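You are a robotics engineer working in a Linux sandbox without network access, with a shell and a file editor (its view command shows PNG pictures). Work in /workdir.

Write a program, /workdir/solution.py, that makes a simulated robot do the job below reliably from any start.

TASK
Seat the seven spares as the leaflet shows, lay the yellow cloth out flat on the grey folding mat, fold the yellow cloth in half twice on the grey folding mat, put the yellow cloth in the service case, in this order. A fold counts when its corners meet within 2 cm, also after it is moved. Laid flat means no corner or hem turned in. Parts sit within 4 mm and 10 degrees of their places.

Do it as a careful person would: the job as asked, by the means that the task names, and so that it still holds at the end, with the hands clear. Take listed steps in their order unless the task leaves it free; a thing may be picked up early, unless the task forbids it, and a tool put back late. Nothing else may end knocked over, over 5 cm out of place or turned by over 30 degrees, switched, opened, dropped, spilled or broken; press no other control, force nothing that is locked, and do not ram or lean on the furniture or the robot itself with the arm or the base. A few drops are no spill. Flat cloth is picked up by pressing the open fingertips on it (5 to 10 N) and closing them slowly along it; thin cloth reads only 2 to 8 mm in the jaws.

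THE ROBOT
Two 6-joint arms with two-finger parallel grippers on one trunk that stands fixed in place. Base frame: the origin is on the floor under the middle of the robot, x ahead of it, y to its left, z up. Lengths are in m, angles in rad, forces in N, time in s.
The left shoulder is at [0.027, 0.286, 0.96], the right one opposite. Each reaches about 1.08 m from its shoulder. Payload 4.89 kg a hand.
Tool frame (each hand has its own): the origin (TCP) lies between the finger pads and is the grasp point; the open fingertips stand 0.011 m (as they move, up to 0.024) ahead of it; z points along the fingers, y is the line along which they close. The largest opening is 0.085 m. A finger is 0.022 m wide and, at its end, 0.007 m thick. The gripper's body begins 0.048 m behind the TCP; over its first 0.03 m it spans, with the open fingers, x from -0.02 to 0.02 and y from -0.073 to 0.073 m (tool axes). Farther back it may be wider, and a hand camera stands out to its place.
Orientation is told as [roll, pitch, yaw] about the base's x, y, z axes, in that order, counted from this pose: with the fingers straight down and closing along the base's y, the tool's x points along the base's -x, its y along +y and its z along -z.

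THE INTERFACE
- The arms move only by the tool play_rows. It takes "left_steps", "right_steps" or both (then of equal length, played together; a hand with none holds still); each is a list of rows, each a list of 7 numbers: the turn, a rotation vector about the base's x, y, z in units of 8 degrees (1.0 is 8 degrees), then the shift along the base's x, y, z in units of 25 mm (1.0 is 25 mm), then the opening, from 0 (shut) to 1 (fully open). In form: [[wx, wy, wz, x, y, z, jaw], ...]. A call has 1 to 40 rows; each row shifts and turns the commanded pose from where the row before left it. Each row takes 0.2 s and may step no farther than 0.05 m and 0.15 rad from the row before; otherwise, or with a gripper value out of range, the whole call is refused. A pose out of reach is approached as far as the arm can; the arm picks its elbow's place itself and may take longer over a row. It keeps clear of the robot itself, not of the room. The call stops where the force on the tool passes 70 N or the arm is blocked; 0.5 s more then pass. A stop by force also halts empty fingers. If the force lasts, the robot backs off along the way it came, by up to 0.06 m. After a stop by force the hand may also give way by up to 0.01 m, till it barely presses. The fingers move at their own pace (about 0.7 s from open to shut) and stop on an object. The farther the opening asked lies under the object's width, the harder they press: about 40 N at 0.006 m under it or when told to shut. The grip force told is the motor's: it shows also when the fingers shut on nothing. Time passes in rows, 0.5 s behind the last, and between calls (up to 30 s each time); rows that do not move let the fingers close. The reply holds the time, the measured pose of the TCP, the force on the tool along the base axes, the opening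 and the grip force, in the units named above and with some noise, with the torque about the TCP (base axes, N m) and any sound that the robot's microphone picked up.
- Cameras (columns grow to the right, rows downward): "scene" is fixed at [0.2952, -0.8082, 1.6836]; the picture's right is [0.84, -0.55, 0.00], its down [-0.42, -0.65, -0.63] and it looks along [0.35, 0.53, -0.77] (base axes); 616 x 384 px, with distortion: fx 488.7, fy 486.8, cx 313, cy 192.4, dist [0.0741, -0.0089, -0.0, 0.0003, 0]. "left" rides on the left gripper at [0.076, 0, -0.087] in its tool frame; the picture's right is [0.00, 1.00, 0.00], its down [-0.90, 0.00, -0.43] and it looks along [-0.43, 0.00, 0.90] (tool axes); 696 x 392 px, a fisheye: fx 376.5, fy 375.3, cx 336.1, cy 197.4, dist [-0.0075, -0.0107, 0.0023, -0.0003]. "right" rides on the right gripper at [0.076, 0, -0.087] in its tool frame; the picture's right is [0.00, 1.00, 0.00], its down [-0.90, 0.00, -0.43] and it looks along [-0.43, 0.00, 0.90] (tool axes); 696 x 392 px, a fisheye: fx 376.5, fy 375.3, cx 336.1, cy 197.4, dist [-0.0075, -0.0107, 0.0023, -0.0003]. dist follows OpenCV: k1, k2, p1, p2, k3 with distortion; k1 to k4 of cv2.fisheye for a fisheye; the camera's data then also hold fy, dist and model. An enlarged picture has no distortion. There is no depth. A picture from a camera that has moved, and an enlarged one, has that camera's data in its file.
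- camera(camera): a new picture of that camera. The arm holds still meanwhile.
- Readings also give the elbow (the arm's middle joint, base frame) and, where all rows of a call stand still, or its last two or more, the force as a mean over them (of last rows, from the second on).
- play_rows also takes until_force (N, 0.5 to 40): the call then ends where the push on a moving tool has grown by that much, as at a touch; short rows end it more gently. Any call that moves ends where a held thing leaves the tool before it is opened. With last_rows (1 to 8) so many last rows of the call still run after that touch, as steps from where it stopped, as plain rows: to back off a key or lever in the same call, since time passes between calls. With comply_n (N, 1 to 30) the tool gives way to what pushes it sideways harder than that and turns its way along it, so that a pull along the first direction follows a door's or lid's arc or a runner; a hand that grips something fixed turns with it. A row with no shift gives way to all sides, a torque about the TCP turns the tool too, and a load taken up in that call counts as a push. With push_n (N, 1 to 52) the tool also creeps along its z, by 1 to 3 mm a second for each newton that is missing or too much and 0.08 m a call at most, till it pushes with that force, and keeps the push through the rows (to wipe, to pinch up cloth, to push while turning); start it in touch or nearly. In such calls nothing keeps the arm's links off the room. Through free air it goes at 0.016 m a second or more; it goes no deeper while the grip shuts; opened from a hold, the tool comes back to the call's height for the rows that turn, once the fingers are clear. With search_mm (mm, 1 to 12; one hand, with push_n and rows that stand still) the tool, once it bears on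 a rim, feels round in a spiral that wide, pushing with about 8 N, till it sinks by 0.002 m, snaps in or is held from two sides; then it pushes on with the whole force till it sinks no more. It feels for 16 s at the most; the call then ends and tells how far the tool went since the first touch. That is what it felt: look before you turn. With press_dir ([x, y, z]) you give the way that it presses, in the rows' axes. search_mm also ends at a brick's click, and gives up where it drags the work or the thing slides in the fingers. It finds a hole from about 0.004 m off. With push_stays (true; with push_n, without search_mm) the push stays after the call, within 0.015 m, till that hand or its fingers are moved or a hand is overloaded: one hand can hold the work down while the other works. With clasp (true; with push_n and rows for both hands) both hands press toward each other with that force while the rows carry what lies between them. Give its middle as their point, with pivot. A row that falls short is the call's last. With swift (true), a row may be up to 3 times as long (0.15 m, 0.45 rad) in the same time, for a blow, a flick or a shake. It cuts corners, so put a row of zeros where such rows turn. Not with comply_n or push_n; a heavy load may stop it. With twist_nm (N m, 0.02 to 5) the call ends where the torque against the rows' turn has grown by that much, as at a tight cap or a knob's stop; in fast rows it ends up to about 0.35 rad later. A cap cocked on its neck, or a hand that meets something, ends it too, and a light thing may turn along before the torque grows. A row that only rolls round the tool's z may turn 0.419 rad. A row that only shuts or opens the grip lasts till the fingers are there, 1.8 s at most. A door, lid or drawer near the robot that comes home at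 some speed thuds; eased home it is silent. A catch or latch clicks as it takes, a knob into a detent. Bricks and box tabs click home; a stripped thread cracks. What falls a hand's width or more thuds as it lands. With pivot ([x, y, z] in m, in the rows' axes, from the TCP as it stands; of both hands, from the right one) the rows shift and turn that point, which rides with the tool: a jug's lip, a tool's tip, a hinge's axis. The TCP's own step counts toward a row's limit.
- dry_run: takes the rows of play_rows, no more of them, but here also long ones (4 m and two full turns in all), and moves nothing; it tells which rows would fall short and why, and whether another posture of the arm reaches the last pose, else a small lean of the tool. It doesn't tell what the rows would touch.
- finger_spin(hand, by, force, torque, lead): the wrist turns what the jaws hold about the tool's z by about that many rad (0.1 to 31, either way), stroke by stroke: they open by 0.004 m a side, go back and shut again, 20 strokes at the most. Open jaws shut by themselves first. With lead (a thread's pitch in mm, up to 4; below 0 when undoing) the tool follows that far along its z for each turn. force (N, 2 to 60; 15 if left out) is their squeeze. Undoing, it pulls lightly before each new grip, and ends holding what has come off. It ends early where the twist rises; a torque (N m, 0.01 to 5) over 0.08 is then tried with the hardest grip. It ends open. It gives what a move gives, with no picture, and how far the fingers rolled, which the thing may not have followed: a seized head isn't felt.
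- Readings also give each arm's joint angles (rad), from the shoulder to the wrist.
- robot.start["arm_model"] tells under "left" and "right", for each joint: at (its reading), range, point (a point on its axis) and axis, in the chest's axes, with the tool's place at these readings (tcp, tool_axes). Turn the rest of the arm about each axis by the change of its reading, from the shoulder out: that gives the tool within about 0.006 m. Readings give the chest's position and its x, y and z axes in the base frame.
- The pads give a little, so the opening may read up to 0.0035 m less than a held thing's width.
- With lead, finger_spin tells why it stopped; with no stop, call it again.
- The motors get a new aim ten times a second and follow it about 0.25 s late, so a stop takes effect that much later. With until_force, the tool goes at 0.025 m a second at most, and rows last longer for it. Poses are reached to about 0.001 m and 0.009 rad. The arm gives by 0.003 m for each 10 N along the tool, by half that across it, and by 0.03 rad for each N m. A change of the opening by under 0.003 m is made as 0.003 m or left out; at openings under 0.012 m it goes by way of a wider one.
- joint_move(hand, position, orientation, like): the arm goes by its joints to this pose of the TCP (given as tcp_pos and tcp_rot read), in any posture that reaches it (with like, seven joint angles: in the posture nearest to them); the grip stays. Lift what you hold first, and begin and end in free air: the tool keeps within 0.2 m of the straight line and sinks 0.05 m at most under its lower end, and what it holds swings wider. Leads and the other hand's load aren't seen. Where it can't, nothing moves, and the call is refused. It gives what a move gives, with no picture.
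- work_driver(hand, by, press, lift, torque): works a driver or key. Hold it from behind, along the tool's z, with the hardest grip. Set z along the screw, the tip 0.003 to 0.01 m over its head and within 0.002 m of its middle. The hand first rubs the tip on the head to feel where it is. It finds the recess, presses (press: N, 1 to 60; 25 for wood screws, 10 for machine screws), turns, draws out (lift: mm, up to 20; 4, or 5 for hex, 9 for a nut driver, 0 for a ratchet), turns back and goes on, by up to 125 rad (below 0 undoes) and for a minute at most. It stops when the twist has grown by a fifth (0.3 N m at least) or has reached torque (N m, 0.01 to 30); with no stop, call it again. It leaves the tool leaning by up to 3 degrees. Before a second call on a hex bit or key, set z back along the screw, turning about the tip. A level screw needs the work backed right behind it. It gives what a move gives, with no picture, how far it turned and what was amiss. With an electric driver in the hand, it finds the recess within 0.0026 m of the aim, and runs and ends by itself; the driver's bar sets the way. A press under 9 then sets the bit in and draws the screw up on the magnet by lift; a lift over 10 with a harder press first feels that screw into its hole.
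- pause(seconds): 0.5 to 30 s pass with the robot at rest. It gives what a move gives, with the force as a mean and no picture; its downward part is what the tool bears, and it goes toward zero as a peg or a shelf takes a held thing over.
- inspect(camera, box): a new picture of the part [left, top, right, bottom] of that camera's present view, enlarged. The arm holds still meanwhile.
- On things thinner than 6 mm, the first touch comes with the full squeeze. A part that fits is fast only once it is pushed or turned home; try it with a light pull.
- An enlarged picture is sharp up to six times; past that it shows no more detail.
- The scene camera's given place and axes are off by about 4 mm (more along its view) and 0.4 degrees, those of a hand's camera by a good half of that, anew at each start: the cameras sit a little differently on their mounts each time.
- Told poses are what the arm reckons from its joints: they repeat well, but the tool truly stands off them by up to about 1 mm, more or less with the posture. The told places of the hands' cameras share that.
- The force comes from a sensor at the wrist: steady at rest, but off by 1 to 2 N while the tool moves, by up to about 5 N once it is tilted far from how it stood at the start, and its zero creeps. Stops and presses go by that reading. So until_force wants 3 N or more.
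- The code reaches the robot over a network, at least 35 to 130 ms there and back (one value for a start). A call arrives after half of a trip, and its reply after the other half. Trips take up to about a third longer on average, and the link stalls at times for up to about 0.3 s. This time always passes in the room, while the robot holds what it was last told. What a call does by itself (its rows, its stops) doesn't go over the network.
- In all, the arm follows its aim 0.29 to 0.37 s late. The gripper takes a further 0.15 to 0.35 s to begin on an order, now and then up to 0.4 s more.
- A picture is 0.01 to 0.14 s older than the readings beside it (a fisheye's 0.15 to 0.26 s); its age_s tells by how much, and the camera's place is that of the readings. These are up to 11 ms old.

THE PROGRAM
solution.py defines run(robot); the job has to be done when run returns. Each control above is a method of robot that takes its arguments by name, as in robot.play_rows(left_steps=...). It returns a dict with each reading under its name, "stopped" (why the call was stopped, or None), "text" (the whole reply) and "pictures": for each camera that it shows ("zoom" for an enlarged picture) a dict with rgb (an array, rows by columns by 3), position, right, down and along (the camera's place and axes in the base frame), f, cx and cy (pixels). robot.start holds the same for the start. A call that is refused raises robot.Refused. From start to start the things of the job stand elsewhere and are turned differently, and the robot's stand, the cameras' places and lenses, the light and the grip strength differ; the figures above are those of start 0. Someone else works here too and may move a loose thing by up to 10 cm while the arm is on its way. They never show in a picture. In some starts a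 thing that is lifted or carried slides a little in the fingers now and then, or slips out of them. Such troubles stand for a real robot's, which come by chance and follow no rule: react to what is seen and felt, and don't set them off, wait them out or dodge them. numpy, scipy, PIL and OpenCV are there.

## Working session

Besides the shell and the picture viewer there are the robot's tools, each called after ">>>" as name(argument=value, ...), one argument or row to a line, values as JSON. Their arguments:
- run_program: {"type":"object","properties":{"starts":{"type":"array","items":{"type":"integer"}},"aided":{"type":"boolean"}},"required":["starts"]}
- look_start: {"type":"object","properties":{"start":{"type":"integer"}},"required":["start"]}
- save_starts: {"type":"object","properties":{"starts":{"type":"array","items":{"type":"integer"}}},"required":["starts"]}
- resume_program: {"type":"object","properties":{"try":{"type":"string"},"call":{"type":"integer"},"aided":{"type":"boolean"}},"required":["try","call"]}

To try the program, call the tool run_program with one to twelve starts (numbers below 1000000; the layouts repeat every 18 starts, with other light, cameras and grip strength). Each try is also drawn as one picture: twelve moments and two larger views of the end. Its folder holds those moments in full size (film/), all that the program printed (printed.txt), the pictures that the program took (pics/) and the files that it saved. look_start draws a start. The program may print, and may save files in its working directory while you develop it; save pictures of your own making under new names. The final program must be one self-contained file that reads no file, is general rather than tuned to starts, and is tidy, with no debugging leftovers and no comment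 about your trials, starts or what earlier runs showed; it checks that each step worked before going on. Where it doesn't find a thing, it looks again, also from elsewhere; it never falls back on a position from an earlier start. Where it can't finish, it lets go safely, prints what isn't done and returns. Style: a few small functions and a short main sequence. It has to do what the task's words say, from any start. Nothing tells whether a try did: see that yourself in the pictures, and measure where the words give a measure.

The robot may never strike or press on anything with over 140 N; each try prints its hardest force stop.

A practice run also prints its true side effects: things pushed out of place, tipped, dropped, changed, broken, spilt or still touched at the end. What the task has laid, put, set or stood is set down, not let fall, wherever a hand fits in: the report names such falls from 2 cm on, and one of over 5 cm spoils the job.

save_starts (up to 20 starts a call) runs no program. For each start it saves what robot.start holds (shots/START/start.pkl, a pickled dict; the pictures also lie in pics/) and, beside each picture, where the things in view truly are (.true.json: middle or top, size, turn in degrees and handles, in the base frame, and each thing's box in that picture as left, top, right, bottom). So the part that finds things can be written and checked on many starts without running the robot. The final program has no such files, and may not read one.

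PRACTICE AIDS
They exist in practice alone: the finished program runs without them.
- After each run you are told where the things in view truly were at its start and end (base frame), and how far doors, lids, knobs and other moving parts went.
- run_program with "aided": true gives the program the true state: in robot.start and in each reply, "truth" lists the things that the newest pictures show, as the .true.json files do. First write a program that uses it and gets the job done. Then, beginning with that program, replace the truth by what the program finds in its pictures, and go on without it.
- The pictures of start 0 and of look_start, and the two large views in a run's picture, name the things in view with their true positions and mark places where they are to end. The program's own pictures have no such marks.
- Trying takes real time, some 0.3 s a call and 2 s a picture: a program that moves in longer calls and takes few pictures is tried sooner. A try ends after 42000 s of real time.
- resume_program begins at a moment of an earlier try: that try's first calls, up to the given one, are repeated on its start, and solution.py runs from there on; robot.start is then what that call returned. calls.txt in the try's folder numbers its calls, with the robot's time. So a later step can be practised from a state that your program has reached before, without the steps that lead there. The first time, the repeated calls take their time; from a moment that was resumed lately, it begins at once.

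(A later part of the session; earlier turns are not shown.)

View /tmp/a.png

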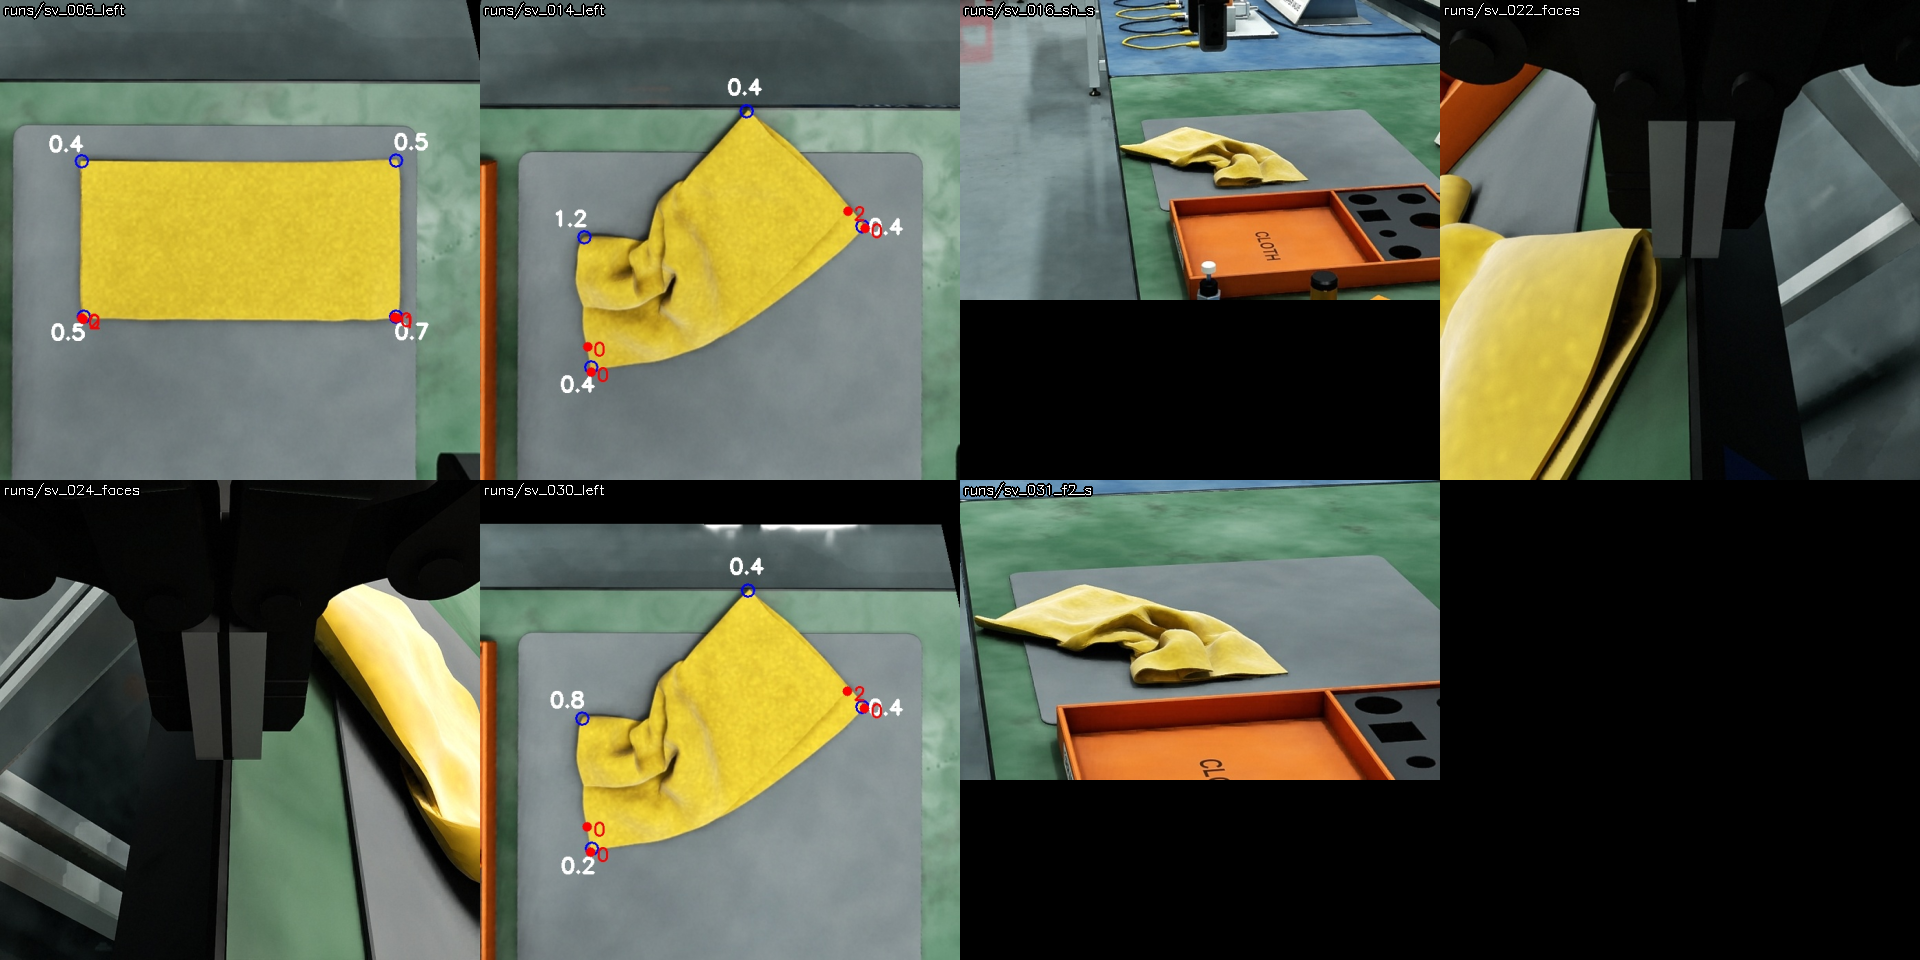

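```bash
cd /workdir && ls && wc -l src/*.py && cat src/a_base.py
```

```text
b.sh
build.sh
dev
pics
queue.txt
runs
shots
show.sh
show2.sh
solution.py
src
start0
   197 src/a_base.py
   135 src/b_see.py
   466 src/c_spares.py
   182 src/d_see.py
   418 src/e_flat.py
   206 src/f_fold.py
    17 src/m_cal.py
    13 src/m_cloth.py
    14 src/m_drop.py
   237 src/m_e1.py
    21 src/m_e2.py
    13 src/m_flat.py
    28 src/m_g1.py
    14 src/m_spares.py
    19 src/m_t1.py
    33 src/m_t2.py
    22 src/m_t3.py
    37 src/m_u1.py
    42 src/m_u2.py
    23 src/m_u3.py
    14 src/m_u4.py
    35 src/m_v1.py
    12 src/m_v2.py
    39 src/m_v3.py
    16 src/m_v4.py
    50 src/m_w1.py
    46 src/m_w2.py
    12 src/m_w3.py
     6 src/m_w4.py
    35 src/m_w5.py
    29 src/m_w6.py
    31 src/m_x1.py
    28 src/m_x2.py
    22 src/m_x3.py
    30 src/m_x4.py
    26 src/m_x5.py
    33 src/m_y1.py
    49 src/m_y2.py
    25 src/m_y3.py
    20 src/m_y4.py
    22 src/m_y5.py
    18 src/m_z1.py
    40 src/m_z2.py
    31 src/m_z3.py
    37 src/m_z4.py
    26 src/m_z5.py
     2 src/state.py
    54 src/x_dev.py
   187 src/x_e.py
    47 src/x_g.py
    47 src/x_prim.py
    20 src/x_u.py
    23 src/x_v.py
    52 src/x_w.py
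  3301 total
"""Pack the service case: seat the seven spares, then flatten the cloth, fold it twice and stow it."""
from collections import namedtuple
from itertools import chain, permutations
from types import SimpleNamespace

import cv2
import numpy as np
from scipy.ndimage import gaussian_filter1d, maximum_filter1d
from scipy.optimize import least_squares
from scipy.spatial.transform import Rotation
import pickle, time  #D
T0 = time.time()  #D
np.set_printoptions(precision=4, suppress=True, linewidth=200)  #D
def log(*a):  #D
    with open('log.txt', 'a') as f: print(*a, file=f)  #D

HANDS = ('left', 'right')
ARM_ROOT = {'left': np.array([0.06, 0.42, 0.96]), 'right': np.array([0.06, -0.42, 0.96])}
OPEN = 0.085
TABLE = 0.74


class Unfinished(Exception):
    """A step of the job could not be done."""


# ---------------------------------------------------------------- geometry

def wrap(angle, period=360):
    return (angle + period / 2) % period - period / 2


def heading(v):
    return np.degrees(np.arctan2(v[1], v[0]))


def along(degrees):
    return np.array([np.cos(np.radians(degrees)), np.sin(np.radians(degrees))])


def norm(v):
    return np.linalg.norm(v, axis=-1)


def unit(v):
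    return np.asarray(v, float) / (norm(v)[..., None] + 1e-12)


def turned(points, degrees):
    c, s = along(degrees)
    return np.asarray(points, float) @ np.array([[c, s], [-s, c]])


def placed(points, pose):
    """Points given in the frame of a thing at pose (x, y, turn), in the base frame."""
    return pose[:2] + turned(points, pose[2])


def local(points, pose):
    """The reverse of placed."""
    return turned(np.asarray(points)[..., :2] - pose[:2], -pose[2])


def axes(yaw, pitch=0, roll=0):
    """Tool axes; pitch swings the fingers forward and roll to the left, as seen at that yaw."""
    return Rotation.from_euler('yxz', [-pitch, roll, yaw], degrees=True).as_matrix() @ np.diag([-1, 1, -1])


def tip_ahead(opening):
    return np.interp(opening, [0, 0.02, 0.04, 0.06, OPEN], [0.0245, 0.024, 0.022, 0.0185, 0.011])


def reaches(hand, point, yaw, pitch=0, roll=0):
    """Whether the upper arm and forearm can span the way to the wrist in this pose."""
    fingers = axes(yaw, pitch, roll)[:, 2]
    wrist = point - 0.2421 * fingers - ARM_ROOT[hand]
    offset = np.degrees(np.arcsin(min(1, 0.134 / norm(wrist[:2]))))
    ahead = np.r_[along(heading(wrist) + (offset if hand == 'left' else -offset)), 0]
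    link = unit(np.cross(fingers, [-ahead[1], ahead[0], 0]))
    span = wrist - 0.1 * link * np.sign(link @ ahead)
    return np.hypot(span @ ahead, span[2]) < 0.797


def lean(hand, point, yaw, level=False):
    """The least (pitch, roll) that brings a point within reach; level keeps both fingertips equally high."""
    way = along(heading(point - ARM_ROOT[hand]) - yaw)
    if level:
        way = np.array([np.sign(way[0]), 0])
    return way * next((tilt for tilt in range(50) if reaches(hand, point, yaw, *way * tilt)), 50)


# ---------------------------------------------------------------- the robot

class Arms:
    """Moves and looks. A goal holds any of: p (place), by (shift), yaw, tilt (pitch, roll), w (opening)."""

    def __init__(self, robot):
        self.robot, self.reading = robot, robot.start
        if 'left_tcp_pos' not in self.reading: self.reading = robot.pause(seconds=0.5)  #D
        self.jaw = {hand: OPEN for hand in HANDS}
        self.jaw = {h: min(OPEN, self.width(h)) if self.width(h) > 0.012 else 0. for h in HANDS}  #D
        self.lens = {hand: robot.camera(camera=hand)['pictures'][hand] for hand in HANDS}
        self.mount = {hand: np.zeros(6) for hand in HANDS}
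        self.n = 2; self.truth = None  #D

    def pos(self, hand):
        return np.array(self.reading[hand + '_tcp_pos'])

    def angles(self, hand):
        pitch, roll, yaw = Rotation.from_euler('xyz', self.reading[hand + '_tcp_rot']).as_euler('yxz', degrees=True)
        middle = -35 if hand == 'left' else 35
        return np.array([middle + wrap(yaw - middle), -pitch, roll])

    def width(self, hand):
        return self.reading[hand + '_width']

    def say(s, tag, *hs):  #D
        for h in hs: log('%3d %4.0fs(%4.0f) %-8s %-5s p=%s a=%s w=%.4f F=%s g=%.0f' % (s.n, s.reading['clock'], time.time() - T0, tag, h, s.pos(h), s.angles(h).round(), s.width(h), np.array(s.reading[h + '_ft_force']), s.reading[h + '_finger_force']))  #D
    def thing(s, name):  #D
        return [t for t in s.truth or [] if name in t['name']]  #D
    def rows(self, legs, step):
        """Rows for the legs, each a dict of goals by hand, and where they end."""
        now = {hand: np.r_[self.pos(hand), self.angles(hand), self.jaw[hand]]
               for hand in HANDS if any(hand in leg for leg in legs)}
        rows = {hand: [] for hand in now}
        for leg in legs:
            then = {}
            for hand, old in now.items():
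                goal = leg.get(hand, {})
                point = goal.get('p', old[:3]) + np.array(goal.get('by', (0, 0, 0)))
                yaw = goal.get('yaw', old[3])
                tilt = goal.get('tilt', lean(hand, point, yaw) if 'p' in goal else old[4:6])
                then[hand] = np.r_[point, yaw, tilt, goal.get('w', old[6])]
            count = leg.get('n') or int(max(max(norm((then[h] - now[h])[:3]) / leg.get('step', step),
                                                norm((then[h] - now[h])[3:6]) / 7.5) for h in now)) + 1
            for hand in now:
                path = np.linspace(now[hand], then[hand], count + 1)
                for a, b in zip(path, path[1:]):
                    turn = Rotation.from_matrix(axes(*b[3:6]) @ axes(*a[3:6]).T).as_rotvec(degrees=True)
                    opening = b[6] if 'n' in leg else then[hand][6]
                    rows[hand].append(np.r_[turn / 8, (b - a)[:3] / 0.025, np.clip(opening / OPEN, 0, 1)].tolist())
            now = then
        return rows, now

    def move(self, *legs, step=0.045, **options):
        """Play the legs; tells whether every hand got to its goal."""
        rows, end = self.rows(legs, step)
        for first in range(0, len(next(iter(rows.values()))), 40):
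            steps = {hand + '_steps': rows[hand][first:first + 40] for hand in rows}
            self.reading = self.robot.play_rows(**steps, **options)
            self.n += 1  #D
            if self.reading['stopped']:
                if 'as much as was asked' not in self.reading['stopped']: log('  STOPPED', self.n, self.reading['stopped'])  #D
                break
        self.jaw.update({hand: end[hand][6] for hand in end})
        for h in end:  #D
            if norm(end[h][:3] - self.pos(h)) > 0.008 and not options: log('  SHORT', self.n, h, end[h], self.pos(h), self.angles(h), [l for l in self.reading['text'].split('\n') if not l.startswith(('left_', 'right_', 'chest', 'clock'))])  #D
        if 'sound' in self.reading['text'] or 'hear' in self.reading['text']: log('  SOUND', self.n, [l for l in self.reading['text'].split('\n') if 'sound' in l or 'hear' in l])  #D
        return not self.reading['stopped'] and all(norm(end[hand][:3] - self.pos(hand)) < 0.006 for hand in end)

    def go(self, hand, *goals, **options):
        return self.move(*[{hand: goal} for goal in goals], **options)

    def park(self, hand):
        """Lift a hand and draw it back to its own side."""
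        here = self.pos(hand)
        self.go(hand, dict(p=[*here[:2], max(here[2], TABLE + 0.2)]),
                dict(p=[0.38, 0.58 if hand == 'left' else -0.58, TABLE + 0.42], yaw=0))

    def look(self, hand, at=None, radius=None):
        """A still picture from a hand: its whole view, or enlarged round a point."""
        self.reading = self.robot.pause(seconds=0.5)
        if at is None:
            reply = self.robot.camera(camera=hand)
            self.n += 2; self.truth = reply.get('truth')  #D
            return trued(reply['pictures'][hand], self.mount[hand])
        frame = axes(*self.angles(hand))
        right, down, ahead = np.array([[0, 1, 0], [-0.9, 0, -0.43], [-0.43, 0, 0.9]]) @ frame.T
        view = dict(self.lens[hand], position=self.pos(hand) + frame @ [0.076, 0, -0.087],
                    right=right, down=down, along=ahead)
        rim = project(view, [np.add(at, [*radius * along(a), 0]) for a in range(0, 360, 30)])
        low = np.clip(rim.min(0), 0, [636, 332])
        high = np.clip(rim.max(0), low + 60, [696, 392])
        reply = self.robot.inspect(camera=hand, box=[int(v) for v in (*low, *high)])
        self.n += 2; self.truth = reply.get('truth')  #D
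        return trued(reply['pictures']['zoom'], self.mount[hand])

    def view(self, hand, at, radius, height, yaw=0, pitch=0, back=0.03):
        """Bring a hand as nearly over a point as it reaches, height above the table, and look at the point."""
        point = np.r_[at[:2] - along(yaw) * (back + height * np.tan(np.radians(pitch))), TABLE + height]
        while not reaches(hand, point, yaw, *lean(hand, point, yaw).clip(-10, 10) + [pitch, 0]):
            point[:2] -= 0.005 * unit(point[:2] - ARM_ROOT[hand][:2])
        tilt = (pitch, 0) if reaches(hand, point, yaw, pitch) else lean(hand, point, yaw).clip(-10, 10) + [pitch, 0]
        here = self.pos(hand)
        rise = [dict(p=[*here[:2], min(point[2], TABLE + 0.16)])] if here[2] < min(point[2], TABLE + 0.14) - 0.005 else []
        self.go(hand, *rise, dict(p=point, yaw=yaw, tilt=tilt))
        return self.look(hand, at, radius)
```

```bash
cd /workdir && cat src/e_flat.py
```

```text
# ---------------------------------------------------------------- handling the cloth

BITE, SPREAD = 0.037, 0.096
CAP = [1e9]  #D


def cloth_place(scene):
    """Where the flat cloth's middle is to be: on the mat, a little toward where both arms reach best."""
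    return scene.mat[:2] + [np.clip(0.3 * (0.6 - scene.mat[0]), -0.012, 0.012), 0]


def far_yaws(scene):
    """The hands' yaws at the far hem. Where the right one must lean, its camera is turned away from the case."""
    return dict(left=-90, right=90 if reaches('right', np.r_[cloth_place(scene) + [0.12, -0.085], TABLE + 0.05], 90, 6) else -90)


def finger_goal(hand, inside, z, opening, slant, tip, yaw, pitch=0):
    """The goal with the outer fingertip inside a tip of the cloth, the lower one z over the mat and the hand slanted outward.
    The slant gives way to the trunk and to the arm's reach."""
    side = np.sign(along(yaw + 90) @ tip.out)
    out = side * along(yaw + 90)
    if (slant * out)[0] < -5:
        slant = np.clip(slant, *np.array([-1, 1]) * np.interp(tip.at[0] - inside * out[0], [0.37, 0.47], [18, 45]))
    toward = np.sign(along(yaw) @ (tip.at - ARM_ROOT[hand][:2]))
    slants = np.linspace(slant, np.clip(slant, -10, 10), 20)
    for pitch, slant in [(pitch, less) for less in slants] + [(pitch + toward * more, slants[-1]) for more in range(51)]:
        frame = axes(yaw, pitch, -side * slant)
        middle = tip.at - out * (inside + opening / 2 * np.cos(np.radians(slant)))
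        rise = z + (opening / 2 + 0.007) * abs(frame[2, 1]) + 0.008 * abs(frame[2, 0])
        point = np.r_[middle, MAT_TOP + rise] - frame[:, 2] * tip_ahead(opening)
        if reaches(hand, point + [0, 0, 0.025], yaw, pitch, -side * slant):
            break
    return dict(p=point, yaw=yaw, tilt=(pitch, -side * slant), w=opening)


def fingers(grips, inside, z, opening=0, slant=0, **leg):
    """A leg of finger goals for grips, which give each hand its tip, its yaw and perhaps a pitch."""
    return {**{hand: finger_goal(hand, inside, z, opening, slant, *grip) for hand, grip in grips.items()}, **leg}


def each(hands, n=None, **goal):
    return {**dict.fromkeys(hands, goal), 'n': n} if n else dict.fromkeys(hands, goal)


def has_cloth(arms, *hands):
    return all(arms.jaw[hand] == 0 and arms.width(hand) > 0.0009 for hand in hands)


def hand_yaw(hand, tip, usual, scene):
    """The yaw that closes the fingers most nearly across a tip, near the usual one, and what it costs in awkwardness."""
    points = obstacles(scene)

    def cost(yaw):
        pitch = abs(lean(hand, np.r_[tip.at, MAT_TOP + 0.05], yaw, level=True)[0])
        room = clearance(tip.at - 0.015 * tip.out, yaw, 0.042, MAT_TOP, scene)
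        camera = norm(points - [*tip.at - 0.076 * along(yaw), TABLE + 0.11 - 0.0015 * pitch]).min()
        return (abs(wrap(yaw - 90 - heading(tip.out), 180)) / 30 + max(0, abs(yaw - usual) - 75) / 30 + max(0, pitch - 20) / 5
                + 9 * (room < 0.003) + 9 * (camera < 0.035))

    yaws = -35 * SIDE[hand] + wrap(heading(tip.out) + np.arange(0, 360, 15) + 35 * SIDE[hand])
    return min((cost(yaw), yaw) for yaw in yaws if abs(yaw + 35 * SIDE[hand]) < 145)[::-1]


def hover(arms, goals):
    """Bring hands from wherever they are to 5 cm over their goals; tells whether they got there."""
    far = {hand: norm((arms.pos(hand) - goal['p'])[:2]) > 0.06 for hand, goal in goals.items()}
    rise = {hand: dict(by=[0, 0, max(0, TABLE + 0.06 + 0.1 * far[hand] - arms.pos(hand)[2])]) for hand in goals}
    high = [{hand: dict(goals[hand], by=[0, 0, 0.14]) for hand in goals if far[hand]}] * any(far.values())
    return arms.move(rise, *high, {hand: dict(goal, by=[0, 0, 0.05]) for hand, goal in goals.items()})


def close_along(arms, hands, *legs):
    """Press the fingertips on the cloth and shut them along it by way of the legs."""
    arms.move(each(hands, 4), *legs, each(hands, w=0), push_n=7)
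    if arms.reading['stopped']:
        arms.move(each(hands, w=0), push_n=7)


def pinch(arms, grips, bite=BITE, thick=0.0012, narrow=0.015):
    """Pinch the cloth at its edge: one finger presses on it while the other, down on the mat, ploughs the edge up against that one."""
    def jaws(opening, z=0.003, **leg):
        slant = min(17, np.degrees(thick / (opening + 0.007)))
        return fingers(empty, bite - opening, z, opening, slant, **leg)

    wide = bite + 0.003
    for _ in range(3):
        empty = {hand: grip for hand, grip in grips.items() if not has_cloth(arms, hand)}
        if not hover(arms, jaws(wide)):
            return False
        empty = {hand: (edge_near(arms, hand, tip), yaw) for hand, (tip, yaw) in empty.items()}
        if any(tip is None for tip, _ in empty.values()):
            return False
        arms.move(jaws(wide, 0.03))
        arms.move(jaws(wide, 0.009, step=0.005), jaws(wide, step=0.0021), until_force=8)
        if any(arms.pos(hand)[2] > goal['p'][2] + 0.012 for hand, goal in jaws(wide).items()):
            log('   LANDED HIGH')  #D
            arms.move(each(empty, 2, by=[0, 0, 0.04]))
            return False
        close_along(arms, empty, *[jaws(opening, n=2) for opening in np.linspace(wide, 0.015, 4)[1:]], *[jaws(narrow, n=3)] * (narrow < 0.015))
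        arms.say('shut', *empty)  #D
        arms.move(each(empty, 2, by=[0, 0, 0.02 if thick < 0.002 else 0.01]))
        arms.say('pinch', *empty)  #D
        if has_cloth(arms, *grips):
            return True
    return False


def release(arms):
    """Lower whatever holds the cloth to the table, open it and lift it clear."""
    for hand in HANDS:
        if arms.jaw[hand] == 0:
            if has_cloth(arms, hand) and arms.pos(hand)[2] > TABLE + 0.05:
                arms.go(hand, dict(p=[*arms.pos(hand)[:2], TABLE + 0.04]), step=0.005, until_force=4)
            arms.go(hand, dict(w=0.04), dict(by=[0, 0, 0.06]))


def visit(arms, scene, tips):
    """For each tip that can be got at, a grip of the nearer hand, with the other one out of its way."""
    for tip in sorted(tips, key=lambda tip: (tip.at[1] > scene.mat[1] - 0.05, heading(tip.out))):
        hand = 'left' if tip.at[1] > scene.mat[1] - 0.05 else 'right'
        yaw, cost = hand_yaw(hand, tip._replace(at=tip.at + 0.01 * tip.out), arms.angles(hand)[0], scene)
        log('   visit', hand, tip.at, round(heading(tip.out)), round(tip.flaw * 1000), round(yaw), round(cost, 1))  #D
        if cost < 6:
            stand_by(arms, HANDS[hand == 'left'], scene)
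            yield {hand: (tip, yaw)}, tip.flaw


def iron(arms, grip, depth):
    """Pin the cloth with one finger, skim outward with the other and press it down on what is turned up."""
    def spread(opening, z=0.002, skim=0.004, **leg):
        return fingers(grip, pin - opening, z, opening, -np.degrees(skim / (opening + 0.007)), **leg)

    pin = np.clip(depth + 0.04, 0.06, 0.09)
    if hover(arms, spread(0.016)):
        arms.move(spread(0.016, 0.015, step=0.02), spread(0.016, n=3))
        strokes = [spread(opening, n=3) for opening in np.linspace(0.016, pin - 0.012, 5)[1:]]
        arms.move(each(grip, 3), *strokes, each(grip, 2), spread(pin - 0.012, skim=0, n=4), each(grip, 3), push_n=6)
        arms.move(each(grip, 3, by=[0, 0, 0.05]))


def uncurl(arms, grip, height, pile=0):
    """Bend a raised corner the other way: press its tip down and push it back a little, so that the cloth behind it arches.
    The inner finger stands higher by the pile of further layers under it."""
    def at(more, z, opening=0.026, **leg):
        return fingers(grip, inside + more, z + pile / 2, opening, np.degrees(pile / (opening + 0.007)), **leg)

    inside, push = 0.004 - 0.6 * height, np.clip(height, 0.007, 0.012)
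    if hover(arms, at(0.02, 0)):
        arms.move(at(0.02, 0.02, n=2), at(0.016, 0.012, n=2), at(0.002, 0.005, n=4), at(0, 0.004, n=1))
        arms.move(each(grip, 4), at(push, 0.003, 0.026 - push, n=4), each(grip, 4), push_n=6)
        arms.move(each(grip, 3, by=[0, 0, 0.05]))


# ---------------------------------------------------------------- laying the cloth flat

def trail(arms, scene, hand):
    """Let the cloth hang from one hand and draw it out along the mat; tells whether it is still held."""
    def at(y, z):
        return dict(p=[scene.mat[0] - 0.03, scene.mat[1] + y, z], yaw=0)

    here = arms.pos(hand)
    arms.go(hand, dict(p=[*(here[:2] + at(-0.12, 0)['p'][:2]) / 2, TABLE + 0.36]), at(-0.17, TABLE + 0.43), step=0.04)
    if has_cloth(arms, hand):
        arms.go(hand, at(-0.05, TABLE + 0.36), at(0.22, TABLE + 0.08), at(0.28, TABLE + 0.035), step=0.035)
    arms.say('trailed', hand)  #D
    return has_cloth(arms, hand)


def lay(arms, scene, by_corners):
    """Spread the cloth between both hands, let it hang before the table, draw it over the edge onto the mat and let go."""
    start, span = (arms.pos('left') + arms.pos('right'))[:2] / 2, (arms.pos('left') - arms.pos('right'))[:2]
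    yaws = dict(left=-90, right=90) if by_corners else far_yaws(scene)
    width, turn = norm(span), wrap(heading(span) - 90)
    edge, (x, y) = scene.brink, cloth_place(scene)

    def both(x, z, y=y, skew=0):
        return {hand: dict(p=[*[x, y] + side * along(90 + skew) * width / 2, TABLE + z], yaw=yaws[hand]) for hand, side in SIDE.items()}

    legs = []
    for part in 0.25, 0.5, 0.75, 1:
        at = start + part * ([edge + 0.1, y] - start)
        legs.append(both(at[0], min(0.34, 0.06 + 0.4 * part), at[1], (1 - part) * turn))
        for hand in HANDS:
            legs[-1][hand]['yaw'] += (1 - part) * (arms.angles(hand)[0] - yaws[hand])
    arms.move(*legs, step=0.04)
    log('   span before %.3f' % width)  #D
    width = max(width, 0.3) if by_corners else width + 0.015
    arms.move(both(edge + 0.1, 0.34), step=0.005, until_force=3)
    arms.say('taut', *HANDS)  #D
    width = arms.pos('left')[1] - arms.pos('right')[1] - 0.005
    log('   span %.3f' % width)  #D
    if has_cloth(arms, *HANDS):
        arms.move(both(edge - 0.04, 0.33), both(edge - 0.04, 0.14))
        arms.move(both(edge + 0.05, 0.08 if by_corners else 0.1), step=0.04)
    if by_corners:
        end, short = x + CLOTH / 2 - np.clip((CLOTH - width) / 2, 0.012, 0.035), both(x + 0.035, 0.05)
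        yaws = dict(left=-45, right=45)
        arms.move(dict(short, step=0.035), both(end, 0.04), step=0.02)
    else:
        hems = {hand: (Tip(np.array([x + CLOTH / 2, y + side * width / 2]), along(0)), yaws[hand]) for hand, side in SIDE.items()}
        arms.move(fingers(hems, 0.1, 0.08, step=0.03), fingers(hems, BITE, 0.05, step=0.015))
        arms.move(each(HANDS, w=OPEN), each(HANDS, 3), each(HANDS, 3, by=[0.02, 0, 0.02]))
    arms.say('laid', *HANDS)  #D


def slide_out(arms, scene, hems):
    """Press on the cloth just inside two places of its hem and push them out over the table's edge; gives them as then seen."""
    span, middle = hems['left'].at - hems['right'].at, (hems['left'].at + hems['right'].at) / 2
    goal = np.array([scene.brink - P.hang, np.clip(middle[1], scene.mat[1] - 0.01, scene.mat[1] + 0.05)])

    def grips(part):
        pose = np.r_[middle + part * (goal - middle), (1 - part) * (heading(span) - 90)]
        return {hand: (Tip(placed([0, side * SPREAD], pose), along(pose[2] + 180)), pose[2] - 90 * side) for hand, side in SIDE.items()}

    if not hover(arms, fingers(grips(0), 0.025, 0.004, 0.016)):
        return None
    arms.move(fingers(grips(0), 0.025, 0.015, 0.016, step=0.02), fingers(grips(0), 0.025, 0.004, 0.016, n=3))
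    arms.move(each(HANDS, 4), *[fingers(grips(part), 0.025, 0.004, 0.016, step=0.015) for part in (1 / 3, 2 / 3, 1)], each(HANDS, 2), push_n=5)
    arms.say('slid', *HANDS)  #D
    arms.move(each(HANDS, 3, by=[-0.02, 0, 0.06]))
    seen = {hand: edge_near(arms, hand, tip, lowest=True) for hand, (tip, _) in grips(1).items()}
    log('   overhang', [tip and round((scene.brink - tip.at[0]) * 1000) for tip in seen.values()])  #D
    return seen if all(seen.values()) else None


def hem_grip(x, z, y, slant, **goal):
    """A leg with the fingertips of both hands on a line across the table, closing along x and slanted toward the robot."""
    return {hand: dict(p=[x, y + side * SPREAD, TABLE + z] - tip_ahead(0) * axes(-90 * side, 0, slant * side)[:, 2],
                       yaw=-90 * side, tilt=(0, slant * side), **goal) for hand, side in SIDE.items()}


def take_faces(arms, scene, y, slant):
    """Scoop up the hem that overhangs the table's edge and grip it by its faces, which does not crease it."""
    def at(x, z, n=None, **goal):
        return dict(hem_grip(scene.brink + x, z, y, slant, **goal), n=n)

    if arms.move(at(-0.025, 0.06, w=0.05), at(-0.025, -0.004, w=0.05), step=0.025):
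        arms.move(at(0.003, -0.002, w=0.05), step=0.012, until_force=8)
        arms.move(at(0.003, 0, 3, w=0.03), each(HANDS, 2), at(0, 0.005, 5, w=0.012), at(-0.001, 0.0065, 1), each(HANDS, w=0), each(HANDS, 2))
        arms.say('faces', *HANDS)  #D
        if SNAP: [snap(arms, h, np.r_[scene.brink, y + s * SPREAD, 0.75], 0.05, 'faces') for h, s in SIDE.items()]  #D
        if has_cloth(arms, *HANDS):
            return True
        arms.move(at(0, 0, 4, w=0.05), each(HANDS, 3))
    arms.move(at(-0.025, -0.004), at(-0.025, 0.08), step=0.025)
    return False


def turn_over(arms, scene, hems):
    """Take the near hem by its faces, let the cloth hang before the table and draw it onto the mat, other side up."""
    slant = np.interp(scene.brink, [0.37, 0.47], [18, P.face])
    for _ in range(3):
        hems = slide_out(arms, scene, hems)
        if not hems:
            return False
        y = (hems['left'].at[1] + hems['right'].at[1]) / 2
        if all(0.007 < scene.brink - tip.at[0] < 0.026 for tip in hems.values()) and take_faces(arms, scene, y, slant):
            break
    else:
        return False
    edge, (x, middle) = scene.brink, cloth_place(scene)
    arms.move(dict(hem_grip(edge + 0.03, 0.1, y, slant), step=0.02), hem_grip(edge + 0.08, 0.2, middle, slant / 2),
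              hem_grip(edge + 0.08, 0.3, middle, 0), step=0.035)
    arms.say('hung', *HANDS)  #D
    if has_cloth(arms, *HANDS):
        arms.move(hem_grip(edge - 0.04, 0.29, middle, 0), hem_grip(edge - 0.04, 0.12, middle, 0), hem_grip(edge + 0.05, 0.08, middle, 0), step=0.04)
    end = x + CLOTH / 2 - 0.012
    slant = next((slant for slant in range(50) if all(reaches(hand, goal['p'] + [0, 0, 0.02], goal['yaw'], *goal['tilt'])
                                                      for hand, goal in hem_grip(end, 0.02, middle, slant).items())), 50)
    arms.move(dict(hem_grip(end - 0.06, 0.06, middle, slant), step=0.03), hem_grip(end, 0.02, middle, slant), step=0.015)
    arms.say('laid', *HANDS)  #D
    arms.move(each(HANDS, w=0.06), each(HANDS, 3), each(HANDS, 3, by=[0, 0, 0.04]))
    return True


def near_hem(cloth):
    """A place for each hand on a straight hem that faces the robot, away from its corners; None if there is no such hem."""
    ends = []
    for a, b in permutations(cloth.tips, 2):
        span, hem = a.at - b.at, np.roll(cloth.outline, -a.index, 0)[:(b.index - a.index) % len(cloth.outline)]
        bow = abs(cross(hem - b.at, unit(span))).max()
        if 0.24 < norm(span) < 0.29 and abs(wrap(heading(span) - 90)) < 40 and bow < 0.018 and a.flaw + b.flaw < 5:
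            ends.append((a.flaw + b.flaw + bow / 0.008, a.at, b.at))
    if cloth.area > 0.85:
        ends = [(0, *corners_of(cloth)[[3, 0]])]
    if not ends:
        return None
    _, left, right = min(ends, key=lambda end: end[0])
    return {hand: hem_at(left, right, 0.5 - side * SPREAD / norm(left - right)) for hand, side in SIDE.items()}


def hem_pair(hems, scene):
    """Grips to pinch the hem at these places, or None if the hands cannot get there."""
    turn = heading(hems['left'].at - hems['right'].at) - 90
    fits = {hand: hand_yaw(hand, tip, far_yaws(scene)[hand] + turn, scene) for hand, tip in hems.items()}
    return {hand: (tip, fits[hand][0]) for hand, tip in hems.items()} if max(cost for _, cost in fits.values()) < 3 else None


def best_pair(cloth, scene, failed):
    """Grips at the two tips most like neighbouring corners, or None."""
    pairs = []
    for a, b in permutations(cloth.tips, 2):
        span = a.at - b.at
        if 0.18 < norm(span) < 0.3 and abs(wrap(heading(span) - 80)) < 90:
            beyond = cross(span, cloth.outline.mean(0) - b.at) < 0
            first, second = (a, b) if beyond else (b, a)
            hem = np.roll(cloth.outline, -first.index, 0)[:(second.index - first.index) % len(cloth.outline)]
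            cost = a.flaw + b.flaw + max(0, abs(norm(span) - CLOTH) - 0.005) / 0.015 + abs(wrap(heading(span) - 90)) / 60
            cost += abs(cross(hem - b.at, unit(span))).max() / 0.015 + 4 * (tries_at(a.at, failed) + tries_at(b.at, failed))
            pairs.append((cost + (not beyond), len(pairs), dict(left=a, right=b), heading(span)))
    for cost, _, tips, way in sorted(pairs)[:4]:
        fits = {hand: hand_yaw(hand, tip, way - 180 * (hand == 'left'), scene) for hand, tip in tips.items()}
        log('   pair %.1f' % cost, tips['left'].at, tips['right'].at, fits)  #D
        if max(cost for _, cost in fits.values()) < 3:
            return {hand: (tip, fits[hand][0]) for hand, tip in tips.items()}
    return None


def best_corner(cloth, scene, last, failed):
    """A grip for one hand at the likeliest corner, far from the last grip if there was one, or None."""
    grips = []
    for tip in cloth.tips:
        hand = 'left' if tip.at[1] > scene.mat[1] - 0.2 and norm(tip.at - ARM_ROOT['left'][:2]) < norm(tip.at - ARM_ROOT['right'][:2]) + 0.15 else 'right'
        yaw, cost = hand_yaw(hand, tip, 0, scene)
        if cost < 8:
            cost += tip.flaw - sum(norm(tip.at - place) for place in last) / 0.02 + 9 * tries_at(tip.at, failed)
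            grips.append((cost, len(grips), {hand: (tip, yaw)}))
    log('   corner', grips and min(grips))  #D
    return min(grips)[2] if grips else None


def neighbour(arms, scene):
    """With the cloth trailing from a corner in the left hand, a grip for the right at the next corner or the hem near it, or None."""
    held = arms.pos('left')[:2]
    cloth = see_cloth(arms, scene, held - [0, 0.2], 'right')
    if cloth is None or norm(cloth.outline - held).max() < 0.3:
        return None
    reach = norm(cloth.outline - held)
    axis, ring = unit(cloth.outline[reach.argmax()] - held), np.flatnonzero(abs(reach - 0.26) < 0.02)
    widest = ring[abs(cross(cloth.outline[ring] - held, axis)).argmax()]
    hem = hem_at(*cloth.outline.take([widest - 8, widest + 8], 0, mode='wrap'), 0.5)._replace(flaw=1.5)
    tip = min([hem] + [tip for tip in cloth.tips if 0.21 < norm(tip.at - held) < 0.28], key=lambda tip: tip.flaw)
    yaw, cost = hand_yaw('right', tip, heading(held - tip.at), scene)
    log('   neighbour', tip, yaw, cost)  #D
    return {'right': (tip, yaw)} if cost < 4 else None


def in_place(cloth, scene):
    """Whether the cloth lies about square on the mat and within its edges."""
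    corners = local(corners_of(cloth), scene.mat)
    return abs(corners).max() < 0.176 and abs(wrap(heading(corners[1] - corners[0]))) < 10


def lies_flat(cloth, scene):
    return in_place(cloth, scene) and abs(sides_of(corners_of(cloth)) - CLOTH - 0.003).max() < 0.011 and not flaws(cloth, 0.018)


def smooth(arms, scene, cloth):
    """Iron out what is turned in on the open cloth and flatten its raised corners; gives the cloth as it then lies."""
    turned_in = flaws(cloth, 0.012, seams(cloth))
    if 0 < len(turned_in) <= 8:
        for job in visit(arms, scene, turned_in):
            iron(arms, *job)
        cloth = find_cloth(arms, scene, cloth_place(scene))
    for _ in range(2):
        raised = [tip for tip in corner_tips(arms, scene, cloth) if tip.flaw > P.raised]
        if not raised:
            break
        for job in visit(arms, scene, raised):
            uncurl(arms, *job)
        cloth = find_cloth(arms, scene, cloth_place(scene))
    return cloth


def flatten(arms, scene, at):
    """Lay the cloth out flat on the mat: take it up by ever better corners until it is open, then smooth both its sides."""
    last, failed, areas, turns = [], [], [0], 0
    for _ in range(30):
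        if arms.reading['clock'] > CAP[0]: break  #D
        cloth = find_cloth(arms, scene, at)
        at = cloth_place(scene)
        if turns and cloth.area > 0.85 and in_place(cloth, scene):
            cloth = smooth(arms, scene, cloth)
            log('SMOOTH', turns, arms.n, round(arms.reading['clock'])); truth_gaps(arms)  #D
            if turns >= P.turns and lies_flat(cloth, scene):
                return cloth
        gaining = cloth.area > 0.5 and (len(areas) < 3 or cloth.area > min(0.9 + 0.2 * (len(areas) > 7), max(areas[:-1]) + 0.04))
        hems = gaining and len(failed) < 2 and near_hem(cloth)
        if hems and scene.brink > 0.39 and not failed:
            if turn_over(arms, scene, hems):
                last, areas, turns = [], areas + [cloth.area], turns + 1
            else:
                failed.append(hems['left'].at)
            continue
        hem = hems and cloth.area > 0.85 and hem_pair(hems, scene)
        grips = hem or gaining and best_pair(cloth, scene, failed) or best_corner(cloth, scene, last, failed)
        if not grips:
            break
        if len(grips) == 1:
            stand_by(arms, HANDS['left' in grips], scene)
        if not pinch(arms, grips):
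            failed += [tip.at for hand, (tip, _) in grips.items() if not has_cloth(arms, hand)]
            release(arms)
            stand_by(arms, 'left', scene)
            scene.case = find_case(arms, scene.filled, scene.case)
        elif len(grips) == 2:
            lay(arms, scene, not hem)
            last, failed, areas, turns = [], [], areas + [cloth.area], P.turns if hem else 0
        else:
            last, failed, areas, turns = [arms.pos(hand)[:2] for hand in grips if trail(arms, scene, hand)], [], [0], 0
            grips = has_cloth(arms, 'left') and neighbour(arms, scene)
            if grips and pinch(arms, grips):
                lay(arms, scene, True)
                last = []
        release(arms)
    raise Unfinished('the cloth could not be laid flat')
```

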